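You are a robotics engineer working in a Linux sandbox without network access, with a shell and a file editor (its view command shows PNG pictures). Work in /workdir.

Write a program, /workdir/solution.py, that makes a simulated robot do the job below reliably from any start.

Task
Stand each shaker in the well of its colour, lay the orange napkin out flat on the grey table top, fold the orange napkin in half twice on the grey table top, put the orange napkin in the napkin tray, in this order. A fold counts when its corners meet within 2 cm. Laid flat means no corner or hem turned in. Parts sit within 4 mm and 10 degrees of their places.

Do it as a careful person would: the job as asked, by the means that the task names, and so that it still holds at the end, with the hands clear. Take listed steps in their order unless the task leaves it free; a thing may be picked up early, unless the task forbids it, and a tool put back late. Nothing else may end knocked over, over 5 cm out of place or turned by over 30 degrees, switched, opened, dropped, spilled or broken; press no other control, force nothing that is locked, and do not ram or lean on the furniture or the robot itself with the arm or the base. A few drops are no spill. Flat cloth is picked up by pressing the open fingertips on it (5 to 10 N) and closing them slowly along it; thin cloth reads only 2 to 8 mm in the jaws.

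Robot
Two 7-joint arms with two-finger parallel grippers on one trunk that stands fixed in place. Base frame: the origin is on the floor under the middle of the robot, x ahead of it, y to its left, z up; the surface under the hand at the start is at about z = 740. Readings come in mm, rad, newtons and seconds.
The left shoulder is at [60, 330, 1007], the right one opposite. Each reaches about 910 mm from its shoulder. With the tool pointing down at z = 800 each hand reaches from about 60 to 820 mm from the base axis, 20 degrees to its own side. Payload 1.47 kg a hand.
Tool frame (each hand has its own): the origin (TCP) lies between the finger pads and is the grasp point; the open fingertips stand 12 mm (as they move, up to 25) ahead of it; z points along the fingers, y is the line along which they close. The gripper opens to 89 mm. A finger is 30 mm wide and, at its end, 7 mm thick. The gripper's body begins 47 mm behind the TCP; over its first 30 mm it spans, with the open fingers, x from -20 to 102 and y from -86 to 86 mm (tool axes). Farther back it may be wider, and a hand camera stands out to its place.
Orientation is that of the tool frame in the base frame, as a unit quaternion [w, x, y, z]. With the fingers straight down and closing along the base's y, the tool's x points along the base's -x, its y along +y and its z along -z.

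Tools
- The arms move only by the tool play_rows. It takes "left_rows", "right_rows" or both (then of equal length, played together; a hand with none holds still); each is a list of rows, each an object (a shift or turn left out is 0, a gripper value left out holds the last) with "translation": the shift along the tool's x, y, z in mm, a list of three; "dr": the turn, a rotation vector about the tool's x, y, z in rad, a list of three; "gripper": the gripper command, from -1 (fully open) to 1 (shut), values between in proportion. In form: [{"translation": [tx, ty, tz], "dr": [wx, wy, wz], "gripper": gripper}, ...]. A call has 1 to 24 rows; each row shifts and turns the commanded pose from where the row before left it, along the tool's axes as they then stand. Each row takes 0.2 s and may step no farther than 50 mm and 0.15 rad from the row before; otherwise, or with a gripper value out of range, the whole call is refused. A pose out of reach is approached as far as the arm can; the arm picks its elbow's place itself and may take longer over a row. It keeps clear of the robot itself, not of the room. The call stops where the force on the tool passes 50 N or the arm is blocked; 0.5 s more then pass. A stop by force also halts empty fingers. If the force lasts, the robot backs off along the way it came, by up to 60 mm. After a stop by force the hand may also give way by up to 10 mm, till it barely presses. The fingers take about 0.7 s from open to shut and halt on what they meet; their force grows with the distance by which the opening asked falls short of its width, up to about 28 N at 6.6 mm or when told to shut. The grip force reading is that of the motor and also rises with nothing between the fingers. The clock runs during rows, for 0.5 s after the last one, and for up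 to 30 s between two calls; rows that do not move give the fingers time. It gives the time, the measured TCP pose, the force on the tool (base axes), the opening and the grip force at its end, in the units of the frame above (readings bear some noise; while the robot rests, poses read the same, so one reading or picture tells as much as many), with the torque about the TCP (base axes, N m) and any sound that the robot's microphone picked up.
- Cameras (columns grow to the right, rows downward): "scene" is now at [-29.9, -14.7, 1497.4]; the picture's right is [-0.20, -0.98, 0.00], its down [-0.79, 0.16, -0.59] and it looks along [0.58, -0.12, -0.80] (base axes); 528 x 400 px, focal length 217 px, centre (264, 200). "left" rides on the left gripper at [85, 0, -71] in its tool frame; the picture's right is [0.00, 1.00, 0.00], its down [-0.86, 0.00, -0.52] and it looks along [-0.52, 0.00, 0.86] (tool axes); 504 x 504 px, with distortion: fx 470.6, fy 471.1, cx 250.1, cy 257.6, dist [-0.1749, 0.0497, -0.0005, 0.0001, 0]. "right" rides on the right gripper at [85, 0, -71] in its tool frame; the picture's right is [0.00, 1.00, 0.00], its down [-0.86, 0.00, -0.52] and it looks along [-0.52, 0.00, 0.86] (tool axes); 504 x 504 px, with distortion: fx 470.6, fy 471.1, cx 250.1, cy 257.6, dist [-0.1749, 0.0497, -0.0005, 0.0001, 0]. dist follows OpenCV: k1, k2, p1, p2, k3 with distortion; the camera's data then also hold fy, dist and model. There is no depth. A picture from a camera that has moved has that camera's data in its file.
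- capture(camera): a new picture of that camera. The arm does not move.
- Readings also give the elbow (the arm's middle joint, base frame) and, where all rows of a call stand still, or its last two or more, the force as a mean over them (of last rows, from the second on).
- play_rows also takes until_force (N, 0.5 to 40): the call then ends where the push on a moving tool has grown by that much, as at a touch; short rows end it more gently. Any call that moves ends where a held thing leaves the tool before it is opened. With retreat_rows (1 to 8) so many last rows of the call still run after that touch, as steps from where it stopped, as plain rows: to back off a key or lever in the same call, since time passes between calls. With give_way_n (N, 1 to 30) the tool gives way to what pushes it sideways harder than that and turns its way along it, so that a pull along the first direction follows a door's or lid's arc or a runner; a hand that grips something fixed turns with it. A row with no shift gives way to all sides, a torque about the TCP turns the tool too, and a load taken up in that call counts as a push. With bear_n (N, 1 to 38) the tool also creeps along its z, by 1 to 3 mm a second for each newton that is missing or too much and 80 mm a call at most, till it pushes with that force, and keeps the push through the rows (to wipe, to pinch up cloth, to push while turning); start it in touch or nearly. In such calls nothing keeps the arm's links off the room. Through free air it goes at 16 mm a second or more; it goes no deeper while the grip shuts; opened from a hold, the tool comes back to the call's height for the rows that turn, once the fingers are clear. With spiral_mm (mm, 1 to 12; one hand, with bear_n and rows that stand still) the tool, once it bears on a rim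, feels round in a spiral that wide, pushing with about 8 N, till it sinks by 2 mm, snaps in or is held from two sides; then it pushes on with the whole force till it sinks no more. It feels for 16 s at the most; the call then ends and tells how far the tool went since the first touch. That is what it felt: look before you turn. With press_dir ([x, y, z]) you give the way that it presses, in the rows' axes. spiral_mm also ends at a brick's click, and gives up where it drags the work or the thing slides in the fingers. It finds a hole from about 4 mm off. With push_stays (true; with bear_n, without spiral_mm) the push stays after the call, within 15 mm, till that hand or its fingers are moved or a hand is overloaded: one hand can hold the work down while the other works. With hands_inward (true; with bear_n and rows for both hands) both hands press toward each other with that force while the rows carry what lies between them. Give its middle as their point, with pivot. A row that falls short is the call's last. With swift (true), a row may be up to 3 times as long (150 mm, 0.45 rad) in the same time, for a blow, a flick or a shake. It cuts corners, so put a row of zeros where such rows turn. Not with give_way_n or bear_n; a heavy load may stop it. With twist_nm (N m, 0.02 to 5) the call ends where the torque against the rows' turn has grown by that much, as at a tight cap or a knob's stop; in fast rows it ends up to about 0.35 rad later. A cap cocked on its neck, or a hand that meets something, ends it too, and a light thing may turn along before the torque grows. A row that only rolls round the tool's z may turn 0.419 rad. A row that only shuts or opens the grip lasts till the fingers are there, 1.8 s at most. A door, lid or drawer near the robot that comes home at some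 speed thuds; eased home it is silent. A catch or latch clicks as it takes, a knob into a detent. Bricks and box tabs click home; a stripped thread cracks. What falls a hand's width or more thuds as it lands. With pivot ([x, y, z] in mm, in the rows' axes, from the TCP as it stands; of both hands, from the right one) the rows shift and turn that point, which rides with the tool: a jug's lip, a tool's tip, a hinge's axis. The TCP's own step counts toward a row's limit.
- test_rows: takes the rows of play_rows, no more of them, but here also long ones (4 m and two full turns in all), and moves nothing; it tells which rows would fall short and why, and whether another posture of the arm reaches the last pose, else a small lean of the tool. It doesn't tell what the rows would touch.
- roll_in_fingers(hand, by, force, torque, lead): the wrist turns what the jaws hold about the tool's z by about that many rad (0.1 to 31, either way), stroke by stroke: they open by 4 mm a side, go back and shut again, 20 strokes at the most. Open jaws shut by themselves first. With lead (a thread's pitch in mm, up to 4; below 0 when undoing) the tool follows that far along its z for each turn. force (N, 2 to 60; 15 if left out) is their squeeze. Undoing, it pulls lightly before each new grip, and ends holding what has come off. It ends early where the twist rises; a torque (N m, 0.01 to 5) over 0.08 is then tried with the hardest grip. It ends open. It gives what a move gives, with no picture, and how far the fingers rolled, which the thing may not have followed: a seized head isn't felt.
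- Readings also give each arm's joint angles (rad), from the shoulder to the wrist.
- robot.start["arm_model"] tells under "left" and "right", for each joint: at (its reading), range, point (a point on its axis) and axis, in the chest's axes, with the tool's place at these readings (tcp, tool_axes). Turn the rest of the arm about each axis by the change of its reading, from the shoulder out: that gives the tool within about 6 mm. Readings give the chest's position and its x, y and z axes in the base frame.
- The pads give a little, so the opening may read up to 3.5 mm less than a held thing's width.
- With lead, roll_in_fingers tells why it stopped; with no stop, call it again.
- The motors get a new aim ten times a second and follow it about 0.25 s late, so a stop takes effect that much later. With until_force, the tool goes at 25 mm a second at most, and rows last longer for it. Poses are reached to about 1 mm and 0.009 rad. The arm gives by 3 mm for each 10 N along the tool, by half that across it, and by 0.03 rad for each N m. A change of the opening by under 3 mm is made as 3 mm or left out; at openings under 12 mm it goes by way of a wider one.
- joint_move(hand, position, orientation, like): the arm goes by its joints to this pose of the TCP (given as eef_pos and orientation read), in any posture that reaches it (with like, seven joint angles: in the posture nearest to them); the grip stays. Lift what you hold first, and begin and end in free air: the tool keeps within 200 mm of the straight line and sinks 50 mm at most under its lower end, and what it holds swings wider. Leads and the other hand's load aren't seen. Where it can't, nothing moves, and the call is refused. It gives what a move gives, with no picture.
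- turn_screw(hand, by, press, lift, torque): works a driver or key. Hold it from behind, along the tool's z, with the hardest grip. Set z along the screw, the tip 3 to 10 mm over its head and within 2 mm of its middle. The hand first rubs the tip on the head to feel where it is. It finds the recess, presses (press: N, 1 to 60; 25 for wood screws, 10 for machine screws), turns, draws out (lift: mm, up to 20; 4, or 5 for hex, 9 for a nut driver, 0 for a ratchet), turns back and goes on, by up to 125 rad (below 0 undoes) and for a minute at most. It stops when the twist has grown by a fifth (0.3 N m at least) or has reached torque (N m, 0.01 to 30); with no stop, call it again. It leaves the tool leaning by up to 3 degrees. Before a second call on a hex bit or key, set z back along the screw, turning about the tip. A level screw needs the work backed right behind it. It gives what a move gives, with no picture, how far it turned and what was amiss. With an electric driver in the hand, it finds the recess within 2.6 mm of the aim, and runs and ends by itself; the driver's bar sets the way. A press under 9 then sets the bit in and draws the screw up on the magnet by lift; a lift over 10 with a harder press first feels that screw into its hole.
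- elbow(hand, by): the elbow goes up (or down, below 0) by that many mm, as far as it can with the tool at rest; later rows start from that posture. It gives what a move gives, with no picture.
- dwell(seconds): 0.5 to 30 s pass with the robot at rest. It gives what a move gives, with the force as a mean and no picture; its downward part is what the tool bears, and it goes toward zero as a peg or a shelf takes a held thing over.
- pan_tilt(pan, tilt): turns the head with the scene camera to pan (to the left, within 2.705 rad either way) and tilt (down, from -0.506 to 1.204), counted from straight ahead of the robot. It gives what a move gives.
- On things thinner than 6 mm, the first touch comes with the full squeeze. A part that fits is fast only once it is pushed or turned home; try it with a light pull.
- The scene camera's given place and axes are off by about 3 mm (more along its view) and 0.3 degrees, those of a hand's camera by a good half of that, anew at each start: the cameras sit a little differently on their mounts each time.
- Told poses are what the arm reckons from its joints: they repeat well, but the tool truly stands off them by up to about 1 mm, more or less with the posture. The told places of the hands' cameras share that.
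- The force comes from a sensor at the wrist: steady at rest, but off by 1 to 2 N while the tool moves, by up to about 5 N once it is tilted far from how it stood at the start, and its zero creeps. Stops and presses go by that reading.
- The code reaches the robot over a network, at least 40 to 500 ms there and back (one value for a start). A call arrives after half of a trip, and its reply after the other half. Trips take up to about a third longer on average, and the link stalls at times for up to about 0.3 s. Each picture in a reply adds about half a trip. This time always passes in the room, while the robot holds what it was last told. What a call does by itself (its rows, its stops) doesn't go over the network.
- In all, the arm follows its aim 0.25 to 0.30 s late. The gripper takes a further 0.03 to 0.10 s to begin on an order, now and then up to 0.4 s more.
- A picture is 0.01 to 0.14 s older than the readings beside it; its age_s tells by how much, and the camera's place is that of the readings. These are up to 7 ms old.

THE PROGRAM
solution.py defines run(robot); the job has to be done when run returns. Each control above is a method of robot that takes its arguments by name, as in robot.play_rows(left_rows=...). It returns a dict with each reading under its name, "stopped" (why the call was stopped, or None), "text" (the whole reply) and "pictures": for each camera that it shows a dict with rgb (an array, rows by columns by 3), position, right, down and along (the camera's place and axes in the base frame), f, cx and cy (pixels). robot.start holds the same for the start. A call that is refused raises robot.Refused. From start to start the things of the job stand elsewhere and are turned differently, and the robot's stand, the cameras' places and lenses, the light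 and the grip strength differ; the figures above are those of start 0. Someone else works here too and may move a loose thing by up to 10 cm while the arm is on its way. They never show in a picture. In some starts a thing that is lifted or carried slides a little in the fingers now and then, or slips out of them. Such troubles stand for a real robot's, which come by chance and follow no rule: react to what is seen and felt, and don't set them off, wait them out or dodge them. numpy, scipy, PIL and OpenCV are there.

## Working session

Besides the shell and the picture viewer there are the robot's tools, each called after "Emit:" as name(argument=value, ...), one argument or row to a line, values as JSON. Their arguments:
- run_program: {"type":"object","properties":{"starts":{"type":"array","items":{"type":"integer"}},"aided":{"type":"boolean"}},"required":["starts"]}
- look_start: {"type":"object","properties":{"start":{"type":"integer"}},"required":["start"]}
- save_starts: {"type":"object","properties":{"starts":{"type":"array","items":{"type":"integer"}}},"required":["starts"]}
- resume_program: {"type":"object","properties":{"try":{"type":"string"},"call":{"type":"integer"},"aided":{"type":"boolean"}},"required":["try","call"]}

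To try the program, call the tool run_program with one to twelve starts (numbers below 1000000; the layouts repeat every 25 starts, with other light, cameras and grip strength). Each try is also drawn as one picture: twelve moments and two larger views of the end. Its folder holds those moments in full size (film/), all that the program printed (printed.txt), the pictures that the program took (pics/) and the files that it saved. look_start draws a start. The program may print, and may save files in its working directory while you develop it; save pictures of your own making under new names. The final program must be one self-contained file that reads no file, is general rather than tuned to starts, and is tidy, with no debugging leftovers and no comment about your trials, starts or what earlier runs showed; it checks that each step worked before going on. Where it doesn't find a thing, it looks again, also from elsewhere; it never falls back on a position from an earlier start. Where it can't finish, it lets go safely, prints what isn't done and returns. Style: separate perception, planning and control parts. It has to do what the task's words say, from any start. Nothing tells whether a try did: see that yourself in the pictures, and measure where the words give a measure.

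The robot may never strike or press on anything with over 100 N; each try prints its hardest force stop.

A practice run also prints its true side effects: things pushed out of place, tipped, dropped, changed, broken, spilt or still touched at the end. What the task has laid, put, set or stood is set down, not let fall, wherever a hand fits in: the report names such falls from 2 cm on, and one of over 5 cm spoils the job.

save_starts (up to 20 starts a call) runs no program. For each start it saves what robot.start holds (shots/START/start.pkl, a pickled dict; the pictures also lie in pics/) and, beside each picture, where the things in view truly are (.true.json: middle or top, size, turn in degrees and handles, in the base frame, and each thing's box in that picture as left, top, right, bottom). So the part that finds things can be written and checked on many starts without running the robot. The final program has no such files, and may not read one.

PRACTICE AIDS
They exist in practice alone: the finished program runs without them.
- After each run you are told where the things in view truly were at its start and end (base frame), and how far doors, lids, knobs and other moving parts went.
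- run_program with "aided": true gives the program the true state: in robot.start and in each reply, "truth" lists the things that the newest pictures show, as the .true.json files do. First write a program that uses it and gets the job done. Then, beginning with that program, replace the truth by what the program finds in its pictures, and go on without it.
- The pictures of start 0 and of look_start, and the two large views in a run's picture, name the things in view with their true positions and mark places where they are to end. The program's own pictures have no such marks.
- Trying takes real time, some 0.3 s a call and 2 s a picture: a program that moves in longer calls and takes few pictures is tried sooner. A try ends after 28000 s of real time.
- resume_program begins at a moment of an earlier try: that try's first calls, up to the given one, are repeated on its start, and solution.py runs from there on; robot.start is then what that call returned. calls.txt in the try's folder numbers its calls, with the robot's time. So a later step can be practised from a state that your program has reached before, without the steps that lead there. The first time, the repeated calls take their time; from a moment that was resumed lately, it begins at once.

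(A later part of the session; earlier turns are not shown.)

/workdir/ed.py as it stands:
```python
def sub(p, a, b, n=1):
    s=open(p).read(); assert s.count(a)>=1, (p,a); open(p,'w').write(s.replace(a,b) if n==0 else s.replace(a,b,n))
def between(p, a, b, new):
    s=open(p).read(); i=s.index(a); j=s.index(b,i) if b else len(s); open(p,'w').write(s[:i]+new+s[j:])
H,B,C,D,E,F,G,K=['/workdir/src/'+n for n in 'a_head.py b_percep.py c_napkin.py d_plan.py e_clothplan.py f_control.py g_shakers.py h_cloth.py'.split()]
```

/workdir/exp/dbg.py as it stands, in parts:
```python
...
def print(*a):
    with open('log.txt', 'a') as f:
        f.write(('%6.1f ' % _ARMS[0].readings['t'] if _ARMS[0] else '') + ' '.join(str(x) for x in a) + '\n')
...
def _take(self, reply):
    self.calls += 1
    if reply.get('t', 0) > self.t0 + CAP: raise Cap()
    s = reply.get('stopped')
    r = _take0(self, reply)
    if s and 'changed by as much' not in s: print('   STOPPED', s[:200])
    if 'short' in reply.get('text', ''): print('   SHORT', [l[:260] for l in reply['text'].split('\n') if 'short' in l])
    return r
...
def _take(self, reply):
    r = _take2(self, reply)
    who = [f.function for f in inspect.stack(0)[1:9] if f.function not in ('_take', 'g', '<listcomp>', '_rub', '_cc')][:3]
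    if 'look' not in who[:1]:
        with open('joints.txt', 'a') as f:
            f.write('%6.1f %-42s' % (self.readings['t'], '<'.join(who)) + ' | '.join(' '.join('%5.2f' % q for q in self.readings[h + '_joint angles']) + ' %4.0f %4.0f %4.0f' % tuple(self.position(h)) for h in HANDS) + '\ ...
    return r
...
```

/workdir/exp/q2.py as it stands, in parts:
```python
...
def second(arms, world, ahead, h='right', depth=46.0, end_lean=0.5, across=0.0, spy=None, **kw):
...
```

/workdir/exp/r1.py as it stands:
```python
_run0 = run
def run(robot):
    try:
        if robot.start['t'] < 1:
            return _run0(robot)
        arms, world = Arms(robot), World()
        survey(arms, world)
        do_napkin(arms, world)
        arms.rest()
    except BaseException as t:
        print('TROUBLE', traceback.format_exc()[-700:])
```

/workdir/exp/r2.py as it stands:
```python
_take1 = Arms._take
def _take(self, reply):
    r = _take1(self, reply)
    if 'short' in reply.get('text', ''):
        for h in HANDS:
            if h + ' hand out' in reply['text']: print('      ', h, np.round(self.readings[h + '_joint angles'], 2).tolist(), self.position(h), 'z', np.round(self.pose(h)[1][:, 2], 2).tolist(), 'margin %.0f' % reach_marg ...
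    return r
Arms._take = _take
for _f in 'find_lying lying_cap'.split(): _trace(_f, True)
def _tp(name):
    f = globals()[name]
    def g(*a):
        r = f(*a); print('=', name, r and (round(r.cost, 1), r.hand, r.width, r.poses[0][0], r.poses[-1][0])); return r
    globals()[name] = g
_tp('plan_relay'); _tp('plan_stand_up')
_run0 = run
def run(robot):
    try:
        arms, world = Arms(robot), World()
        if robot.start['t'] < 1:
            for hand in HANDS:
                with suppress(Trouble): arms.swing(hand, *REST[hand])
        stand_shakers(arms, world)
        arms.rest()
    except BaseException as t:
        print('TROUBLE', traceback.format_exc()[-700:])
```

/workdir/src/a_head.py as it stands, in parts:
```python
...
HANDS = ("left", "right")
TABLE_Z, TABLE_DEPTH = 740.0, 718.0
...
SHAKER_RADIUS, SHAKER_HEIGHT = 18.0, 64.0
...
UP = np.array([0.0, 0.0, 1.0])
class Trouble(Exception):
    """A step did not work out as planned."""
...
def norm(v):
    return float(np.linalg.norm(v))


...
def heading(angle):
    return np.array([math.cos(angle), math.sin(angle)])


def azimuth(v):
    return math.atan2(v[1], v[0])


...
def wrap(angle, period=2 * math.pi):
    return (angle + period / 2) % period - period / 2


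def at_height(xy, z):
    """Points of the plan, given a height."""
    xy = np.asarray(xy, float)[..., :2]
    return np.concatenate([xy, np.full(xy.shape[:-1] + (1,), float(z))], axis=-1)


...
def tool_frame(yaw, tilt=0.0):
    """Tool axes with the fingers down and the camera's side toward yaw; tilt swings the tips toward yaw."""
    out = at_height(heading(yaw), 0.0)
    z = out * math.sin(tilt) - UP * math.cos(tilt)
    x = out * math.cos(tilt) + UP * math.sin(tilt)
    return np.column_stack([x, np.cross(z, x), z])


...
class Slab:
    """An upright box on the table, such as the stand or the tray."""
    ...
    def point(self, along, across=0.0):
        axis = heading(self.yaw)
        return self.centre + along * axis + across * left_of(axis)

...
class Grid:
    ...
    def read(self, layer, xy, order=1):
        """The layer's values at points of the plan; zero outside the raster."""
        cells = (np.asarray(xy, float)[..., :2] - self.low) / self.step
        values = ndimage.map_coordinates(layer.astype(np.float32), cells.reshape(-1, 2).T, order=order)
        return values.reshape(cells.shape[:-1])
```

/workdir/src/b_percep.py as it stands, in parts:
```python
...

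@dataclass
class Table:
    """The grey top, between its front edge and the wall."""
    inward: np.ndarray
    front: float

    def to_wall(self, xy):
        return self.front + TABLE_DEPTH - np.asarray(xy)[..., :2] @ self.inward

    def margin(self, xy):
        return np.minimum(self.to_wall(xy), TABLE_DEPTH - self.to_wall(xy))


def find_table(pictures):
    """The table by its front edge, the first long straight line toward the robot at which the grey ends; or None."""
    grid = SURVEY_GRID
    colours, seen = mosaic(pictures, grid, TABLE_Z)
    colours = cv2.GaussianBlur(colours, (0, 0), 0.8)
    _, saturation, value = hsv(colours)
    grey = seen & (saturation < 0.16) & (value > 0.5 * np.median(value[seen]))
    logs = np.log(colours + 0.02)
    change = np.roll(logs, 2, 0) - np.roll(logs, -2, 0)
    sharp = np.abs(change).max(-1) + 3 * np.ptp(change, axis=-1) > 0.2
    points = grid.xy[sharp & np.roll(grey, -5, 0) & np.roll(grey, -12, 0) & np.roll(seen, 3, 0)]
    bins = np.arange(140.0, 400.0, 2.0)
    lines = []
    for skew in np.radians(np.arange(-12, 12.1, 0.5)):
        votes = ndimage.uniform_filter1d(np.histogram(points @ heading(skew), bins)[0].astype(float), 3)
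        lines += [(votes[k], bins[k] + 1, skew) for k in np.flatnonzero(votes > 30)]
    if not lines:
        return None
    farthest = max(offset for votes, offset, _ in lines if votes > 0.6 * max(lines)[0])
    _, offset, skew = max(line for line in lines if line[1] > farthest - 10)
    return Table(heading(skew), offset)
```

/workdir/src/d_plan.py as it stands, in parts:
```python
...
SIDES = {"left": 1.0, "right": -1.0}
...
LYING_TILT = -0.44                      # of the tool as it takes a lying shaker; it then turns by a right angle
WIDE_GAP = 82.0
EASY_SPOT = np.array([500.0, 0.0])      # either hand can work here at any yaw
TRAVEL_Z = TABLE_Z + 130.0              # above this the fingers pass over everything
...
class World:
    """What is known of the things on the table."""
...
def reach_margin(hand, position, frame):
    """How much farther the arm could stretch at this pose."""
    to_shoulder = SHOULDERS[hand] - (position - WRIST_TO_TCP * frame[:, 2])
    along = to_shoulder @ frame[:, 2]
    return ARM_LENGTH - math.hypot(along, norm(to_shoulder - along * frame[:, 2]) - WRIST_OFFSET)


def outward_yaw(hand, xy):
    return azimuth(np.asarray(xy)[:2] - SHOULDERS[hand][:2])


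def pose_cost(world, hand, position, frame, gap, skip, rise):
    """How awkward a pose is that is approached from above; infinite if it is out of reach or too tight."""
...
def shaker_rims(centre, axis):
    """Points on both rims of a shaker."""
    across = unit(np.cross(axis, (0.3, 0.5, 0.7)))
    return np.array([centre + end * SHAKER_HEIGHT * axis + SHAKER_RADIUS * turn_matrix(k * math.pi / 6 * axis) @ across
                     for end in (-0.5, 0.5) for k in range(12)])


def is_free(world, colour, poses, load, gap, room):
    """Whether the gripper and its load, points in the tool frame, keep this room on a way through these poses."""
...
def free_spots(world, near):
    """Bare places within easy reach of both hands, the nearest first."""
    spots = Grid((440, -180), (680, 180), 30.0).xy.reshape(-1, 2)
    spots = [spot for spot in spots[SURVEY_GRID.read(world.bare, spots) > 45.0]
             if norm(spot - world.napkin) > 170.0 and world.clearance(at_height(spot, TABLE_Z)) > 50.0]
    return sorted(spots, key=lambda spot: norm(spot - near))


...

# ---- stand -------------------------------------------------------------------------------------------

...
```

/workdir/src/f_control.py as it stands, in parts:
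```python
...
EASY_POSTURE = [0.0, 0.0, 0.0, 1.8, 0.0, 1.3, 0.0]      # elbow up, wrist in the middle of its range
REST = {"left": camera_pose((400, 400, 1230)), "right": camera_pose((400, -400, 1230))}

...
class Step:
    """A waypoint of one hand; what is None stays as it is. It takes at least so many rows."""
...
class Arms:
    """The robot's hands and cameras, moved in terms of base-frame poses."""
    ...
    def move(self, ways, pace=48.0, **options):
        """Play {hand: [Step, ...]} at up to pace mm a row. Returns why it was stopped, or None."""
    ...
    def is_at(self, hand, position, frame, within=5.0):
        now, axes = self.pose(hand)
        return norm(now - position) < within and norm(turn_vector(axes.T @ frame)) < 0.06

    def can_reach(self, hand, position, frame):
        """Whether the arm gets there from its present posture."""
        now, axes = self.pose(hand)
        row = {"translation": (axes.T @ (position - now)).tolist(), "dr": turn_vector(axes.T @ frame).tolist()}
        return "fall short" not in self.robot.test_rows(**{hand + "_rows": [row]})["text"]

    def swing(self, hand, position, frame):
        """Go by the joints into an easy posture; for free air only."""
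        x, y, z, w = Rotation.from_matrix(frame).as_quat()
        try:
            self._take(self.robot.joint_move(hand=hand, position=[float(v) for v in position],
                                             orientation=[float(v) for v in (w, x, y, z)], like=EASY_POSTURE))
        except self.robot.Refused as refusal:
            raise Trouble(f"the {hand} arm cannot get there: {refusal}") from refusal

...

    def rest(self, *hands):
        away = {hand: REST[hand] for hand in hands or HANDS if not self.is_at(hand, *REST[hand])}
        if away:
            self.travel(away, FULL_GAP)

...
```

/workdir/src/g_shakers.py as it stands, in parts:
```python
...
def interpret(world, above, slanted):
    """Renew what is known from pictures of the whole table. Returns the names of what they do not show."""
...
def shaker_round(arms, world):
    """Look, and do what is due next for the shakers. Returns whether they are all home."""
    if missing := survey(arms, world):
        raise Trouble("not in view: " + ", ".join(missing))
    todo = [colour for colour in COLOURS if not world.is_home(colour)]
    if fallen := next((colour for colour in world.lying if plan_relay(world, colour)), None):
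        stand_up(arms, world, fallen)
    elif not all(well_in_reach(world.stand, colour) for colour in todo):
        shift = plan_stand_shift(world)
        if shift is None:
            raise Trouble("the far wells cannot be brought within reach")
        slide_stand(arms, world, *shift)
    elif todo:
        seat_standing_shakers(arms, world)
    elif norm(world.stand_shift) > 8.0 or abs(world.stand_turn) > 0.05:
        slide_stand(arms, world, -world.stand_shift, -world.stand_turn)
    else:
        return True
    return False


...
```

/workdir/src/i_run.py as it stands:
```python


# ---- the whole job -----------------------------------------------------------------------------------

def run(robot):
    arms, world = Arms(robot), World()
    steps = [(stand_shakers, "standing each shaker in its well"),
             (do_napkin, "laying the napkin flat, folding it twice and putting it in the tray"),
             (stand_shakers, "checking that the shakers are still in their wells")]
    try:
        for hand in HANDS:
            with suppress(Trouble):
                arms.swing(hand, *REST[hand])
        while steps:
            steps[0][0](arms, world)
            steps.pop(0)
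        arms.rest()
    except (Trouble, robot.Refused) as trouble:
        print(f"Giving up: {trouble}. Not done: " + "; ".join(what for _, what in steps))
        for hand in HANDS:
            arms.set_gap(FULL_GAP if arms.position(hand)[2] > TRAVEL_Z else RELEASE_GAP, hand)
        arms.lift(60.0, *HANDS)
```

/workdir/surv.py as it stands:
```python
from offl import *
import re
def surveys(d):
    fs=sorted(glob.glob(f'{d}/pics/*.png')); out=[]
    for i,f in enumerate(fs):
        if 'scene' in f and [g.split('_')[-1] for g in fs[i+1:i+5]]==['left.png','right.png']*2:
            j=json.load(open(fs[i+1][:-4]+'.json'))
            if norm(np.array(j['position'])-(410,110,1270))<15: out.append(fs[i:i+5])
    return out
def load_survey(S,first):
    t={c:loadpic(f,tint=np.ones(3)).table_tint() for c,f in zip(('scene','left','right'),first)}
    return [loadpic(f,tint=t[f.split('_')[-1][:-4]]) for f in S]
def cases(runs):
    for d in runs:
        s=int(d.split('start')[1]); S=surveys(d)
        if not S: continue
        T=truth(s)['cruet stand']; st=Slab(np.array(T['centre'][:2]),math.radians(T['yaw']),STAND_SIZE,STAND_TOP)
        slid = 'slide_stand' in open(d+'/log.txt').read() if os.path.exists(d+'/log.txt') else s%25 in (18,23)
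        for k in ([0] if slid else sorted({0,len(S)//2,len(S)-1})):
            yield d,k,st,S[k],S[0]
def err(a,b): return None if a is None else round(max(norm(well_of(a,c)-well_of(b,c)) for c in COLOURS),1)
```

```bash
cd /workdir; cut -c1-110 runs/075_start43/joints.txt; echo; cut -c1-110 runs/075_start18/joints.txt | tail -18;  cat runs/075_start9/joints.txt | awk '{print}' | cut -c1-50,108-170 | head -24; grep -v find_tray runs/075_start18/log.txt | cut -c1-200; grep -v find_tray runs/075_start23/log.txt | cut -c1-200
```

```text
   3.2 swing<run<<module>                        -0.33 -0.99 -0.01  2.53  0.19  1.09 -0.38  364  400 1125 |  0
   6.6 swing<run<<module>                        -0.33 -0.99 -0.01  2.53  0.19  1.09 -0.38  364  400 1125 | -0
   9.7 move<travel<survey                        -0.31 -0.92  0.66  2.19  0.40  1.20  0.23  374  110 1165 | -0
  13.6 move<travel<survey                        -1.93 -0.47  2.02  1.32  0.33  1.05  0.17  684  111 1167 | -0
  20.3 move<travel<rest                          -2.23  1.36  2.63  2.47 -0.84  1.48  0.54  365  400 1125 | -0
  23.8 move<travel<slide_stand                   -2.23  1.36  2.63  2.47 -0.84  1.48  0.54  365  400 1124 |  0
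  25.6 move<grip_rigid<slide_stand               -2.23  1.36  2.63  2.47 -0.84  1.48  0.54  365  400 1124 |  0
  29.5 move<feel_down<grip_rigid                 -2.23  1.36  2.63  2.47 -0.84  1.48  0.54  365  400 1124 |  0
  31.3 move<grip_rigid<slide_stand               -2.23  1.36  2.63  2.47 -0.84  1.48  0.54  365  400 1124 |  0
  35.4 move<slide_stand<shaker_round             -2.23  1.36  2.63  2.47 -0.84  1.48  0.54  365  400 1124 | -0
  36.7 move<set_gap<slide_stand                  -2.23  1.36  2.63  2.47 -0.84  1.48  0.54  365  400 1124 | -0
  38.5 move<lift<slide_stand                     -2.23  1.36  2.63  2.47 -0.84  1.48  0.54  365  400 1124 | -0
  42.6 move<travel<rest                          -2.23  1.36  2.62  2.47 -0.83  1.48  0.54  365  400 1124 | -2
  45.8 move<travel<survey                        -1.81  0.66  2.83  2.17 -0.68  1.36  1.11  374  110 1165 | -2
  50.1 move<travel<survey                        -2.04 -0.40  2.21  1.33  0.20  1.03  0.24  684  111 1165 | -2
  56.4 move<travel<rest                          -2.04 -0.40  2.21  1.33  0.20  1.03  0.24  684  111 1165 | -2
  60.6 move<travel<grasp_shaker                  -2.97 -0.11  3.07  2.33 -3.06  0.21  3.07  568  282  868 | -2
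  62.1 move<grip_rigid<grasp_shaker              -2.96 -0.14  3.06  2.36 -3.06  0.26  3.06  566  279  849 | -2
  65.9 move<feel_down<grip_rigid                 -2.94 -0.28  3.05  2.37 -3.07  0.40  3.07  567  280  798 | -2
  67.9 move<grip_rigid<grasp_shaker              -2.94 -0.28  3.05  2.37 -3.07  0.40  3.08  567  280  798 | -2
  69.6 move<bring_home<seat_standing_shakers     -2.93 -0.21  3.04  2.37 -3.07  0.35  3.08  566  280  823 | -2

  32.1 move<set_gap<slide_stand                  -2.26  1.35  2.63  2.48 -0.81  1.45  0.52  364  399 1122 |  0
  33.8 move<lift<slide_stand                     -2.26  1.35  2.63  2.48 -0.81  1.45  0.52  364  399 1122 |  0
  37.9 move<travel<rest                          -2.26  1.35  2.63  2.48 -0.81  1.45  0.52  364  399 1122 | -2
  40.5 move<travel<survey                        -1.80  0.66  2.82  2.16 -0.68  1.36  1.12  374  110 1166 | -2
  43.4 move<travel<survey                        -2.07 -0.39  2.25  1.32  0.17  1.04  0.25  684  112 1164 | -2
  48.0 move<travel<rest                          -2.07 -0.39  2.24  1.33  0.17  1.03  0.25  684  112 1164 | -2
  52.0 move<travel<grasp_shaker                  -2.92 -0.10  3.03  2.34 -3.07  0.21  3.07  566  276  868 | -2
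  53.0 move<grip_rigid<grasp_shaker              -2.93 -0.12  3.04  2.35 -3.07  0.24  3.08  565  275  858 | -2
  57.0 move<feel_down<grip_rigid                 -2.91 -0.28  3.03  2.37 -3.06  0.41  3.07  566  276  798 | -2
  58.8 move<grip_rigid<grasp_shaker              -2.91 -0.28  3.03  2.37 -3.06  0.41  3.07  566  276  798 | -2
  60.0 move<bring_home<seat_standing_shakers     -2.91 -0.23  3.02  2.37 -3.06  0.36  3.08  566  275  815 | -2
  62.6 move<bring_home<seat_standing_shakers     -2.96 -0.79  3.05  1.39 -3.03 -0.06  3.03  772  244  830 | -2
  63.4 move<set_down<bring_home                  -2.96 -0.81  3.06  1.40 -3.02 -0.04  3.02  772  244  821 | -2
  65.7 move<feel_down<set_down                   -2.97 -0.84  3.07  1.40 -3.01  0.01  3.00  773  244  798 | -2
  66.8 move<set_gap<set_down                     -2.97 -0.84  3.07  1.40 -3.01  0.01  3.00  773  244  798 | -2
  68.2 move<lift<set_down                        -2.95 -0.76  3.05  1.39 -3.02 -0.09  3.02  772  243  848 | -2
  69.2 move<set_gap<free_hands                   -2.95 -0.76  3.05  1.39 -3.02 -0.09  3.02  772  244  848 | -2
  70.7 move<lift<free_hands                      -2.94 -0.70  3.01  1.34 -2.97 -0.19  2.98  772  244  898 | -2
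   3.5 swing<run<<module>                        - -1.19 -0.36  0.78  2.11  0.26  1.30  2.63  449 -446 1027
   8.0 swing<run<<module>                        - -0.32 -1.00 -0.01  2.54  0.18  1.08 -0.37  364 -400 1125
  11.4 move<travel<survey                        - -0.29 -0.98  0.19  2.40  0.26  1.18 -0.17  374 -310 1165
  15.6 move<travel<survey                        - -0.41  0.04  0.44  1.65 -0.03  0.92  0.03  665 -320 1165
  22.7 move<travel<rest                          - -0.41  0.04  0.44  1.65 -0.03  0.91  0.03  664 -319 1164
  26.0 move<travel<grasp_shaker                  -  0.13  0.63  0.52  1.67 -0.51  0.61  0.33  625   29  865
  27.9 move<grip_rigid<grasp_shaker              -  0.14  0.67  0.49  1.68 -0.54  0.56  0.34  625   31  839
  31.1 move<feel_down<grip_rigid                 -  0.18  0.74  0.44  1.68 -0.58  0.48  0.37  625   31  798
  33.0 move<grip_rigid<grasp_shaker              -  0.18  0.74  0.44  1.68 -0.58  0.48  0.37  626   31  798
  37.2 move<bring_home<seat_standing_shakers     - -0.18  0.63  0.39  1.75 -0.45  0.48  0.29  710 -214  829
  39.4 move<seat_shaker<bring_home               - -0.12  0.80  0.38  1.47 -0.43  0.59  0.25  762 -205  829
  41.0 move<settle<seat_shaker                   - -0.11  0.81  0.37  1.46 -0.44  0.59  0.25  763 -206  825
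  42.5 move<settle<seat_shaker                   - -0.10  0.80  0.36  1.46 -0.44  0.60  0.27  762 -205  825
  44.1 move<settle<seat_shaker                   - -0.11  0.80  0.37  1.46 -0.44  0.59  0.25  762 -205  825
  46.4 move<feel_down<seat_shaker                - -0.10  0.84  0.35  1.46 -0.45  0.55  0.26  763 -205  806
  47.7 move<set_gap<seat_shaker                  - -0.10  0.84  0.35  1.46 -0.45  0.56  0.26  763 -205  806
  49.3 move<lift<seat_shaker                     - -0.12  0.77  0.38  1.45 -0.41  0.63  0.23  763 -205  846
  51.6 move<travel<grasp_shaker                  -  0.12  0.95  0.37  1.15 -0.46  0.58  0.24  801  -60  867
  53.5 move<grip_rigid<grasp_shaker              -  0.13  0.99  0.34  1.16 -0.48  0.53  0.26  802  -60  838
  56.7 move<feel_down<grip_rigid                 -  0.15  1.07  0.31  1.15 -0.50  0.46  0.27  803  -60  797
  58.6 move<grip_rigid<grasp_shaker              -  0.15  1.06  0.31  1.15 -0.50  0.46  0.27  803  -60  798
  62.6 move<bring_home<seat_standing_shakers     - -0.23  0.34  0.40  2.13 -0.45  0.19  0.34  653 -210  879
  64.8 move<seat_shaker<bring_home               - -0.16  0.49  0.37  1.90 -0.46  0.28  0.33  706 -198  879
  66.8 move<settle<seat_shaker                   - -0.08  0.59  0.26  1.90 -0.54  0.16  0.40  706 -199  824
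   6.8 > stand_shakers call 2 []
  12.5 = survey []
  12.5 > slide_stand call 9 [0.3490658503988659]
  43.4 = survey []
  43.4 > bring_home call 25 ['blue']
  53.0    SHORT ['left hand out of reach, approached as far as the arm can: row 1 (row 1: joint 3, 5, 7 at its end (1 is at the shoulder); short by 20.0 mm and 0.052 rad)']
  53.0        left [-2.93, -0.12, 3.04, 2.35, -3.07, 0.24, 3.08] [565.4 275.3 858.5] z [0.79, -0.06, -0.62] margin 376
  60.0    SHORT ['left hand out of reach, approached as far as the arm can: row 2 (row 2: joint 3, 5, 7 at its end (1 is at the shoulder); short by 14.0 mm and 0.07 rad)']
  60.0        left [-2.91, -0.23, 3.02, 2.37, -3.06, 0.36, 3.08] [565.9 275.1 814.9] z [0.78, -0.05, -0.62] margin 363
  62.6    SHORT ['left hand out of reach, approached as far as the arm can: row 9 (row 9: joint 3, 5, 7 at its end (1 is at the shoulder); short by 30.0 mm and 0.052 rad)']
  62.6        left [-2.96, -0.79, 3.05, 1.39, -3.03, -0.06, 3.03] [772.5 243.5 830.5] z [0.78, -0.06, -0.62] margin 165
  68.2 Trying again: the blue well is not where it was
  70.7 TROUBLE st()
    ~~~~~~~~~^^
  File "solution.py", line 1677, in rest
    self.travel(away, FULL_GAP)
    ~~~~~~~~~~~^^^^^^^^^^^^^^^^
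  File "solution.py", line 1664, in travel
    self.move(ways)
    ~~~~~~~~~^^^^^^
  File "solution.py", line 1633, in move
    stopped = self._take(self.robot.play_rows(**batch, **options))["stopped"]
              ~~~~~~~~~~^^^^^^^^^^^^^^^^^^^^^^^^^^^^^^^^^^^^^^^^^^
  File "solution.py", line 2533, in _take
    r = _take1(self, reply)
  File "solution.py", line 2524, in _take
    r = _take2(self, reply)
  File "solution.py", line 2474, in _take
    if reply.get('t', 0) > self.t0 + CAP: raise Cap()
                                          ^^^^^^^^^^^
<run_path>.Cap

   6.7 > stand_shakers call 2 []
  12.6 = survey []
  12.6 > slide_stand call 9 [-0.20943951023931956]
  44.3 = survey []
  44.3 > bring_home call 25 ['blue']
  70.7 TROUBLE return bool(self.move({hand: [Step(at_height(self.position(hand), z))]}, pace=4.0, until_force=force))
                ~~~~~~~~~^^^^^^^^^^^^^^^^^^^^^^^^^^^^^^^^^^^^^^^^^^^^^^^^^^^^^^^^^^^^^^^^^^^^^^^^^^^^^^^^
  File "solution.py", line 1633, in move
    stopped = self._take(self.robot.play_rows(**batch, **options))["stopped"]
              ~~~~~~~~~~^^^^^^^^^^^^^^^^^^^^^^^^^^^^^^^^^^^^^^^^^^
  File "solution.py", line 2533, in _take
    r = _take1(self, reply)
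  File "solution.py", line 2524, in _take
    r = _take2(self, reply)
  File "solution.py", line 2474, in _take
    if reply.get('t', 0) > self.t0 + CAP: raise Cap()
                                          ^^^^^^^^^^^
<run_path>.Cap
```

```bash
cd /workdir && python3 - <<'EOF'
from ed import *
between(F,'    def swing(self','    def rest(self','''    def is_wound_up(self, hand):
        """Whether the joints that roll the upper arm and the forearm are far from their middles."""
        return np.abs(self.readings[hand + "_joint angles"])[[0, 2, 4]].max() > 1.7

    def swing(self, hand, position, frame):
        """Go by the joints into an easy posture at this pose, or above it if it is low; where that is refused, stay."""
        if self.position(hand)[2] < SWING_Z - 10.0:
            self.move({hand: [Step(at_height(self.position(hand), SWING_Z))]})
        x, y, z, w = Rotation.from_matrix(frame).as_quat().tolist()
        with suppress(self.robot.Refused):
            self._take(self.robot.joint_move(hand=hand, position=at_height(position, max(position[2], SWING_Z)).tolist(),
                                             orientation=[w, x, y, z], like=EASY_POSTURE))

    def glide(self, goals, gap):
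        """Take hands by rows up to the height of travel, across and down to {hand: (position, frame)}."""
        self.move({hand: [Step(at_height(self.position(hand), max(self.position(hand)[2], TRAVEL_Z))),
                          Step(at_height(position, max(position[2], TRAVEL_Z)), frame, gap), Step(position)]
                   for hand, (position, frame) in goals.items()})

    def travel(self, goals, gap=None, descent=0.0):
        """Take empty hands to {hand: (position, frame)} over the things on the table, able to descend so far from there.

        Long ways go by the joints, since rows wind an arm up where its elbow passes over its shoulder.
        """
        for hand in sorted(goals, key=lambda hand: SIDES[hand] * (self.position(hand) - goals[hand][0])[1]):
            if norm(goals[hand][0] - self.position(hand)) > 200.0 or self.is_wound_up(hand):
                self.swing(hand, *goals[hand])
        self.glide(goals, gap)
        for hand, (position, frame) in goals.items():
            if not self.is_at(hand, position, frame) or descent and not self.can_reach(hand, position - descent * UP, frame):
                self.swing(hand, position, frame)
                self.glide({hand: (position, frame)}, gap)
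                if not self.is_at(hand, position, frame):
                    raise Trouble(f"the {hand} hand fell short of {np.round(position)}")

''')
sub(F,'REST = {','SWING_Z = TRAVEL_Z + 60.0                               # a move by the joints may sink on its way\nREST = {')
sub('/workdir/src/i_run.py','''            with suppress(Trouble):
                arms.swing(hand, *REST[hand])
''','''            arms.swing(hand, *REST[hand])
''')
between(D,'@dataclass\nclass Carry','# ---- stand ---','''@dataclass
class Carry:
    """How one hand takes a lying shaker: the first pose is the grasp, the last that at which it is set down."""
    hand: str
    width: float            # of the shaker between the fingers
    poses: list


def grasp_cost(world, colour, hand, position, frame, width):
    """How awkward a grasp of a lying shaker is; infinite if it cannot be made."""
    if abs(wrap(azimuth(frame[:, 0]) - outward_yaw(hand, position))) > 2.6 or reach_margin(hand, position, frame) < 20.0:
        return math.inf
    return pose_cost(world, hand, position, frame, min(width + 24.0, WIDE_GAP), (colour,), TRAVEL_Z - position[2])


def lying_carries(world, colour, shaker, hand, grasp, width, tilts, end_height):
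    """Free carries from this grasp, each with its spot and its turn; the tool goes from the first tilt to the second."""
    position, frame = grasp
    swing = wrap(azimuth(frame[:, 0]) - outward_yaw(hand, position))
    centre = at_height(shaker.centre, shaker.top - SHAKER_RADIUS)
    offset = (centre - position) @ frame
    load = (shaker_rims(centre, at_height(heading(shaker.yaw), 0.0)) - position) @ frame
    for level, spot, aside in product((TABLE_Z + 62.0, TABLE_Z + 125.0), free_spots(world, EASY_SPOT)[:12], (0.0, 0.6, -0.6)):
        yaw = outward_yaw(hand, spot) + aside
        stops = [(at_height(shaker.centre, level), frame),
                 (at_height((shaker.centre + spot) / 2, level), tool_frame(yaw + (swing - aside) / 2, tilts[0] / 2)),
                 (at_height(spot, level), tool_frame(yaw)),
                 (at_height(spot, TABLE_Z + 62.0), tool_frame(yaw, tilts[1])),
                 (at_height(spot, TABLE_Z + end_height), tool_frame(yaw, tilts[1]))]
        poses = [(place - axes @ offset, axes) for place, axes in stops]
        if is_free(world, colour, poses[::-1], load, width, 5.0):
            yield Carry(hand, width, [grasp] + poses), spot, yaw - azimuth(frame[:, 0])


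def cap_grasps(world, colour, shaker):
    """The hands that can take a lying shaker from its cap's side, the better first: (cost, hand, grasp)."""
    grasp = at_height(shaker.point(12.0), shaker.top - 4.0), tool_frame(shaker.yaw, LYING_TILT)
    costs = sorted((grasp_cost(world, colour, hand, *grasp, 2 * SHAKER_RADIUS), hand) for hand in HANDS)
    return [(cost, hand, grasp) for cost, hand in costs if cost < math.inf]


def plan_stand_up(world, colour, shaker):
    """The carry that turns a lying shaker upright, or None."""
    return next((carry for _, hand, grasp in cap_grasps(world, colour, shaker) for carry, _, _ in lying_carries(
        world, colour, shaker, hand, grasp, 2 * SHAKER_RADIUS, (LYING_TILT, LYING_TILT + math.pi / 2), SHAKER_HEIGHT / 2)), None)


def plan_relay(world, colour):
    """The carry that takes a lying shaker across or by its ends, and lays it where it can be turned upright; or None."""
    shaker, grasps = world.lying[colour], []
    for tilt, quarter, hand in product((0.0, 0.35, 0.7), range(4), HANDS):
        frame = tool_frame(shaker.yaw + quarter * math.pi / 2, tilt)
        width = SHAKER_HEIGHT if quarter % 2 else 2 * SHAKER_RADIUS
        grasp = at_height(shaker.centre, shaker.top - SHAKER_RADIUS) - (11.0 + 5.0 * tilt) * frame[:, 2], frame
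        cost = grasp_cost(world, colour, hand, *grasp, width) + 2.0 * tilt + quarter % 2 + world.chance.uniform(0.0, 1.0)
        if cost < math.inf:
            grasps.append((cost, hand, grasp, width, (tilt, tilt)))
    for _, *grasp in sorted(grasps, key=lambda option: option[0]):
        for carry, spot, turn in lying_carries(world, colour, shaker, *grasp, SHAKER_RADIUS):
            laid = Slab(spot, shaker.yaw + turn, shaker.size, TABLE_Z + 2 * SHAKER_RADIUS)
            if any(cost < 2.2 for cost, _, _ in cap_grasps(world, colour, laid)):
                return carry
    return None


''')
sub(G,'''    if fallen := next((colour for colour in world.lying if plan_relay(world, colour)), None):
''','''    if fallen := next((colour for colour, shaker in world.lying.items()
                       if plan_stand_up(world, colour, shaker) or plan_relay(world, colour)), None):
''')
s=open('exp/r2.py').read().replace("(round(r.cost, 1), r.hand","(r.hand").replace("with suppress(Trouble): arms.swing","arms.swing")
i=s.index('_run0 = run'); open('exp/dbg2.py','w').write(s[:i]+'''_sw0 = Arms.swing
def _sw(self, hand, position, frame):
    _sw0(self, hand, position, frame)
    if norm((self.position(hand) - position)[:2]) > 5 or self.is_wound_up(hand): print('   SWING', hand, 'refused' if norm((self.position(hand) - position)[:2]) > 5 else 'wound', self.position(hand), position, np.round(self.readings[hand + '_joint angles'], 1).tolist())
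Arms.swing = _sw
'''); open('exp/r2.py','w').write(s[i:])
EOF
cat exp/dbg2.py >> exp/dbg.py; rm exp/dbg2.py; sed -i 's/^CAP = .*/CAP = 750/' exp/dbg.py; ./build.sh exp/dbg.py exp/r1.py; python3 - <<'EOF'
import os,sys; os.chdir('/workdir'); sys.path.insert(0,'.')
from surv import *
for d,ks in (('runs/074_start43',None),('runs/071_start34',None)):
    S=surveys(d)
    for s in S[2:9]:
        ps=load_survey(s,S[0]); w=World(); miss=interpret(w,ps[1:],ps[0])
        for c in w.lying:
            t=time.time(); a=plan_stand_up(w,c,w.lying[c]); b=plan_relay(w,c)
            print(d[-2:],s[0][-13:-10],c,w.lying[c].centre,round(w.lying[c].yaw,1),a and (a.hand,a.poses[-1][0]),b and (b.hand,b.width,b.poses[-1][0]),round(time.time()-t,1))
EOF
```

```text
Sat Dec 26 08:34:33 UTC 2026
43 068 blue [838.4 269.5] 2.7 None ('left', 36.0, array([492.3,  35.3, 769.1])) 0.5
43 099 blue [503.9  31. ] 2.6 ('right', array([578.1,  -7.4, 784. ])) ('left', 36.0, array([590.,   0., 769.])) 0.1
43 152 blue [709.   75.4] 0.3 None ('left', 64.0, array([500.,  30., 769.])) 0.1
43 180 blue [503.6  34.1] 0.4 None ('right', 36.0, array([590.,   0., 769.])) 0.0
43 209 blue [585.2  -5. ] 0.6 ('left', array([488.4,  37.9, 784. ])) ('right', 36.0, array([500.,  30., 769.])) 0.1
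34 071 black [680.    0.3] 5.2 None ('left', 36.0, array([586.5, -57.4, 770. ])) 0.3
34 096 black [622.  -56.6] 3.6 ('left', array([673. ,  42.1, 784. ])) ('right', 36.0, array([680.,  30., 769.])) 0.9
34 120 black [642.3  34.7] 2.7 None ('left', 36.0, array([620., -60., 769.])) 0.4
34 143 black [642.2  36. ] 2.6 None ('left', 36.0, array([620., -60., 769.])) 0.5
34 163 black [661.6 -65.3] 2.5 None ('right', 36.0, array([ 436. , -151.9,  770. ])) 0.4
34 180 black [694.7  42.3] 2.9 ('right', array([459.5,  20.8, 784. ])) ('right', 36.0, array([618. , -33.9, 770. ])) 0.8
34 205 black [675.9 -28.3] 2.7 None ('right', 36.0, array([616. , -91.7, 770. ])) 0.4
```

Emit:
run_program(
  starts=[43,48,34,33],
  aided=true,
)

```text
start 43: the program ran to its end; ended at 755 s after 415 calls; force stops 0; side effects: table napkin is still touched; picture: runs/076_start43/film.png
truly, at the start (base frame, mm): cruet stand middle [876.0, 118.0, 751.0], turned 45.0 degrees; paprika shaker middle [593.0, 105.0, 772.0], turned -43.0 degrees; garlic shaker middle [689.0, -5.0, 772.0], turned -81.0 degrees; parsley shaker middle [706.0, 187.0, 772.0], turned -30.0 degrees; pepper shaker middle [678.0, 123.0, 772.0], turned 90.0 degrees; sea salt shaker middle [563.0, 280.0, 772.0], turned 175.0 degrees; orange napkin middle [463.0, -144.0, 753.0], its own corners [[393.0, -52.0, 750.0], [374.0, -214.0, 743.0], [541.0, -239.0, 741.0], [505.0, -91.0, 741.0]], 42% lying open; grey table top top [680.0, 375.0, 740.0], turned 90.0 degrees; napkin tray top [690.0, -170.0, 745.0], turned -90.0 degrees
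truly, at the end (base frame, mm): cruet stand middle [881.0, 113.0, 751.0], turned 45.0 degrees; garlic shaker middle [842.0, 74.0, 780.0], turned -107.0 degrees; parsley shaker middle [881.0, 113.0, 780.0], turned -43.0 degrees; pepper shaker middle [921.0, 154.0, 780.0], turned 70.0 degrees; sea salt shaker middle [959.0, 192.0, 780.0], turned 156.0 degrees; orange napkin middle [496.0, 98.0, 745.0], its own corners [[383.0, -43.0, 755.0], [606.0, -3.0, 741.0], [606.0, 225.0, 754.0], [354.0, 218.0, 741.0]], 89% lying open; grey table top top [680.0, 375.0, 740.0], turned 90.0 degrees; napkin tray top [690.0, -170.0, 745.0], turned -90.0 degrees; napkin tray middle [690.0, -170.0, 752.0], turned -90.0 degrees; teal t-shirt middle [591.0, 510.0, 742.0], its own corners (two of the hem, then the upper outer ends) [[359.0, 344.0, 742.0], [359.0, 677.0, 742.0], [706.0, 763.0, 742.0], [706.0, 258.0, 742.0]], the middle of its top edge [794.0, 510.0, 742.0], 100% lying open

start 48: the program ran to its end; ended at 740 s after 413 calls; force stops 0; side effects: none; picture: runs/076_start48/film.png
truly, at the start (base frame, mm): cruet stand middle [867.0, 118.0, 751.0], turned -35.0 degrees; paprika shaker middle [687.0, 47.0, 772.0], turned -78.0 degrees; garlic shaker middle [617.0, -63.0, 772.0], turned -15.0 degrees; parsley shaker middle [661.0, 165.0, 772.0], turned 148.0 degrees; pepper shaker middle [554.0, 37.0, 772.0], turned 97.0 degrees; sea salt shaker middle [476.0, 172.0, 772.0], turned 56.0 degrees; orange napkin middle [458.0, -216.0, 755.0], its own corners [[406.0, -155.0, 741.0], [416.0, -294.0, 742.0], [513.0, -300.0, 741.0], [493.0, -86.0, 741.0]], 38% lying open; grey table top top [680.0, 325.0, 740.0], turned 90.0 degrees; napkin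 tray top [711.0, -220.0, 745.0], turned -92.0 degrees; teal t-shirt middle [591.0, 460.0, 742.0], its own corners (two of the hem, then the upper outer ends) [[359.0, 294.0, 742.0], [359.0, 627.0, 742.0], [706.0, 713.0, 743.0], [706.0, 208.0, 743.0]], the middle of its top edge [794.0, 460.0, 742.0], 100% lying open; napkin tray middle [711.0, -220.0, 752.0], turned -92.0 degrees
truly, at the end (base frame, mm): cruet stand middle [870.0, 118.0, 751.0], turned -35.0 degrees; paprika shaker middle [778.0, 182.0, 780.0], turned -67.0 degrees; garlic shaker middle [824.0, 152.0, 780.0], turned 5.0 degrees; parsley shaker middle [870.0, 118.0, 780.0], turned 146.0 degrees; pepper shaker middle [915.0, 86.0, 780.0], turned 99.0 degrees; sea salt shaker middle [960.0, 54.0, 780.0], turned 41.0 degrees; orange napkin middle [704.0, -215.0, 748.0], its own corners [[642.0, -147.0, 747.0], [646.0, -149.0, 748.0], [641.0, -156.0, 756.0], [641.0, -147.0, 746.0]], 26% lying open; grey table top top [680.0, 325.0, 740.0], turned 90.0 degrees; napkin tray top [711.0, -220.0, 745.0], turned -92.0 degrees; spacer sleeve middle [525.0, -565.0, 753.0], turned -90.0 degrees; teal t-shirt middle [591.0, 460.0, 742.0], its own corners (two of the hem, then the upper outer ends) [[359.0, 294.0, 742.0], [359.0, 627.0, 742.0], [706.0, 713.0, 743.0], [706.0, 208.0, 743.0]], the middle of its top edge [794.0, 460.0, 742.0], 100% lying open

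start 34: the program ran to its end; ended at 751 s after 413 calls; force stops 0; side effects: cruet parsley is still touched; picture: runs/076_start34/film.png
truly, at the start (base frame, mm): cruet stand middle [649.0, -193.0, 751.0], turned -6.0 degrees; paprika shaker middle [706.0, -105.0, 772.0], turned -100.0 degrees; garlic shaker middle [508.0, -56.0, 772.0], turned 15.0 degrees; parsley shaker middle [557.0, 16.0, 772.0], turned -12.0 degrees; pepper shaker middle [802.0, -61.0, 772.0], turned 115.0 degrees; sea salt shaker middle [625.0, 29.0, 772.0], turned 90.0 degrees; orange napkin middle [382.0, -374.0, 754.0], its own corners [[335.0, -281.0, 741.0], [318.0, -434.0, 744.0], [413.0, -469.0, 741.0], [411.0, -260.0, 741.0]], 37% lying open; grey table top top [580.0, 175.0, 740.0], turned 90.0 degrees; napkin tray top [630.0, -361.0, 745.0], turned -88.0 degrees; napkin tray middle [630.0, -361.0, 752.0], turned -88.0 degrees; teal t-shirt middle [491.0, 310.0, 742.0], its own corners (two of the hem, then the upper outer ends) [[259.0, 144.0, 742.0], [259.0, 477.0, 742.0], [606.0, 563.0, 743.0], [606.0, 58.0, 743.0]], the middle of its top edge [694.0, 310.0, 742.0], 100% lying open; thumb nut middle [595.0, -715.0, 748.0], turned 90.0 degrees
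truly, at the end (base frame, mm): cruet stand middle [649.0, -193.0, 751.0], turned -6.0 degrees; paprika shaker middle [706.0, -105.0, 772.0], turned -100.0 degrees; garlic shaker middle [440.0, 60.0, 772.0], turned -24.0 degrees; parsley shaker middle [443.0, -26.0, 772.0], turned 110.0 degrees; sea salt shaker middle [761.0, -205.0, 780.0], turned 67.0 degrees; orange napkin middle [382.0, -374.0, 754.0], its own corners [[335.0, -281.0, 741.0], [318.0, -434.0, 744.0], [413.0, -469.0, 741.0], [411.0, -260.0, 741.0]], 37% lying open; grey table top top [580.0, 175.0, 740.0], turned 90.0 degrees; napkin tray top [630.0, -361.0, 745.0], turned -88.0 degrees; teal t-shirt middle [491.0, 310.0, 742.0], its own corners (two of the hem, then the upper outer ends) [[259.0, 144.0, 742.0], [259.0, 477.0, 742.0], [606.0, 563.0, 743.0], [606.0, 58.0, 743.0]], the middle of its top edge [694.0, 310.0, 742.0], 100% lying open; napkin tray middle [630.0, -361.0, 752.0], turned -88.0 degrees

start 33: the program ran to its end; ended at 667 s after 418 calls; force stops 0; side effects: none; picture: runs/076_start33/film.png
truly, at the start (base frame, mm): cruet stand middle [731.0, -108.0, 751.0], turned -89.0 degrees; paprika shaker middle [835.0, 47.0, 772.0], turned 73.0 degrees; garlic shaker middle [525.0, -190.0, 772.0], turned 99.0 degrees; parsley shaker middle [554.0, 44.0, 772.0], turned -7.0 degrees; pepper shaker middle [593.0, -205.0, 772.0], turned -55.0 degrees; sea salt shaker middle [493.0, -56.0, 772.0], turned 16.0 degrees; orange napkin middle [414.0, -328.0, 755.0], its own corners [[353.0, -253.0, 741.0], [361.0, -400.0, 742.0], [493.0, -409.0, 741.0], [452.0, -224.0, 741.0]], 39% lying open; grey table top top [630.0, 175.0, 740.0], turned 90.0 degrees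; napkin tray top [640.0, -370.0, 745.0], turned -90.0 degrees; napkin tray middle [640.0, -370.0, 752.0], turned -90.0 degrees; teal t-shirt middle [541.0, 310.0, 742.0], its own corners (two of the hem, then the upper outer ends) [[309.0, 144.0, 742.0], [309.0, 477.0, 742.0], [656.0, 563.0, 743.0], [656.0, 58.0, 743.0]], the middle of its top edge [744.0, 310.0, 742.0], 100% lying open
truly, at the end (base frame, mm): cruet stand middle [731.0, -108.0, 751.0], turned -89.0 degrees; paprika shaker middle [729.0, 3.0, 780.0], turned 70.0 degrees; garlic shaker middle [729.0, -52.0, 780.0], turned 142.0 degrees; parsley shaker middle [732.0, -109.0, 780.0], turned 25.0 degrees; pepper shaker middle [733.0, -164.0, 780.0], turned 6.0 degrees; sea salt shaker middle [734.0, -221.0, 780.0], turned 53.0 degrees; orange napkin middle [626.0, -372.0, 748.0], its own corners [[553.0, -317.0, 747.0], [558.0, -309.0, 746.0], [558.0, -314.0, 753.0], [554.0, -317.0, 746.0]], 27% lying open; grey table top top [630.0, 175.0, 740.0], turned 90.0 degrees; napkin tray top [640.0, -370.0, 745.0], turned -90.0 degrees; teal t-shirt middle [541.0, 310.0, 742.0], its own corners (two of the hem, then the upper outer ends) [[309.0, 144.0, 742.0], [309.0, 477.0, 742.0], [656.0, 563.0, 743.0], [656.0, 58.0, 743.0]], the middle of its top edge [744.0, 310.0, 742.0], 100% lying open
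```

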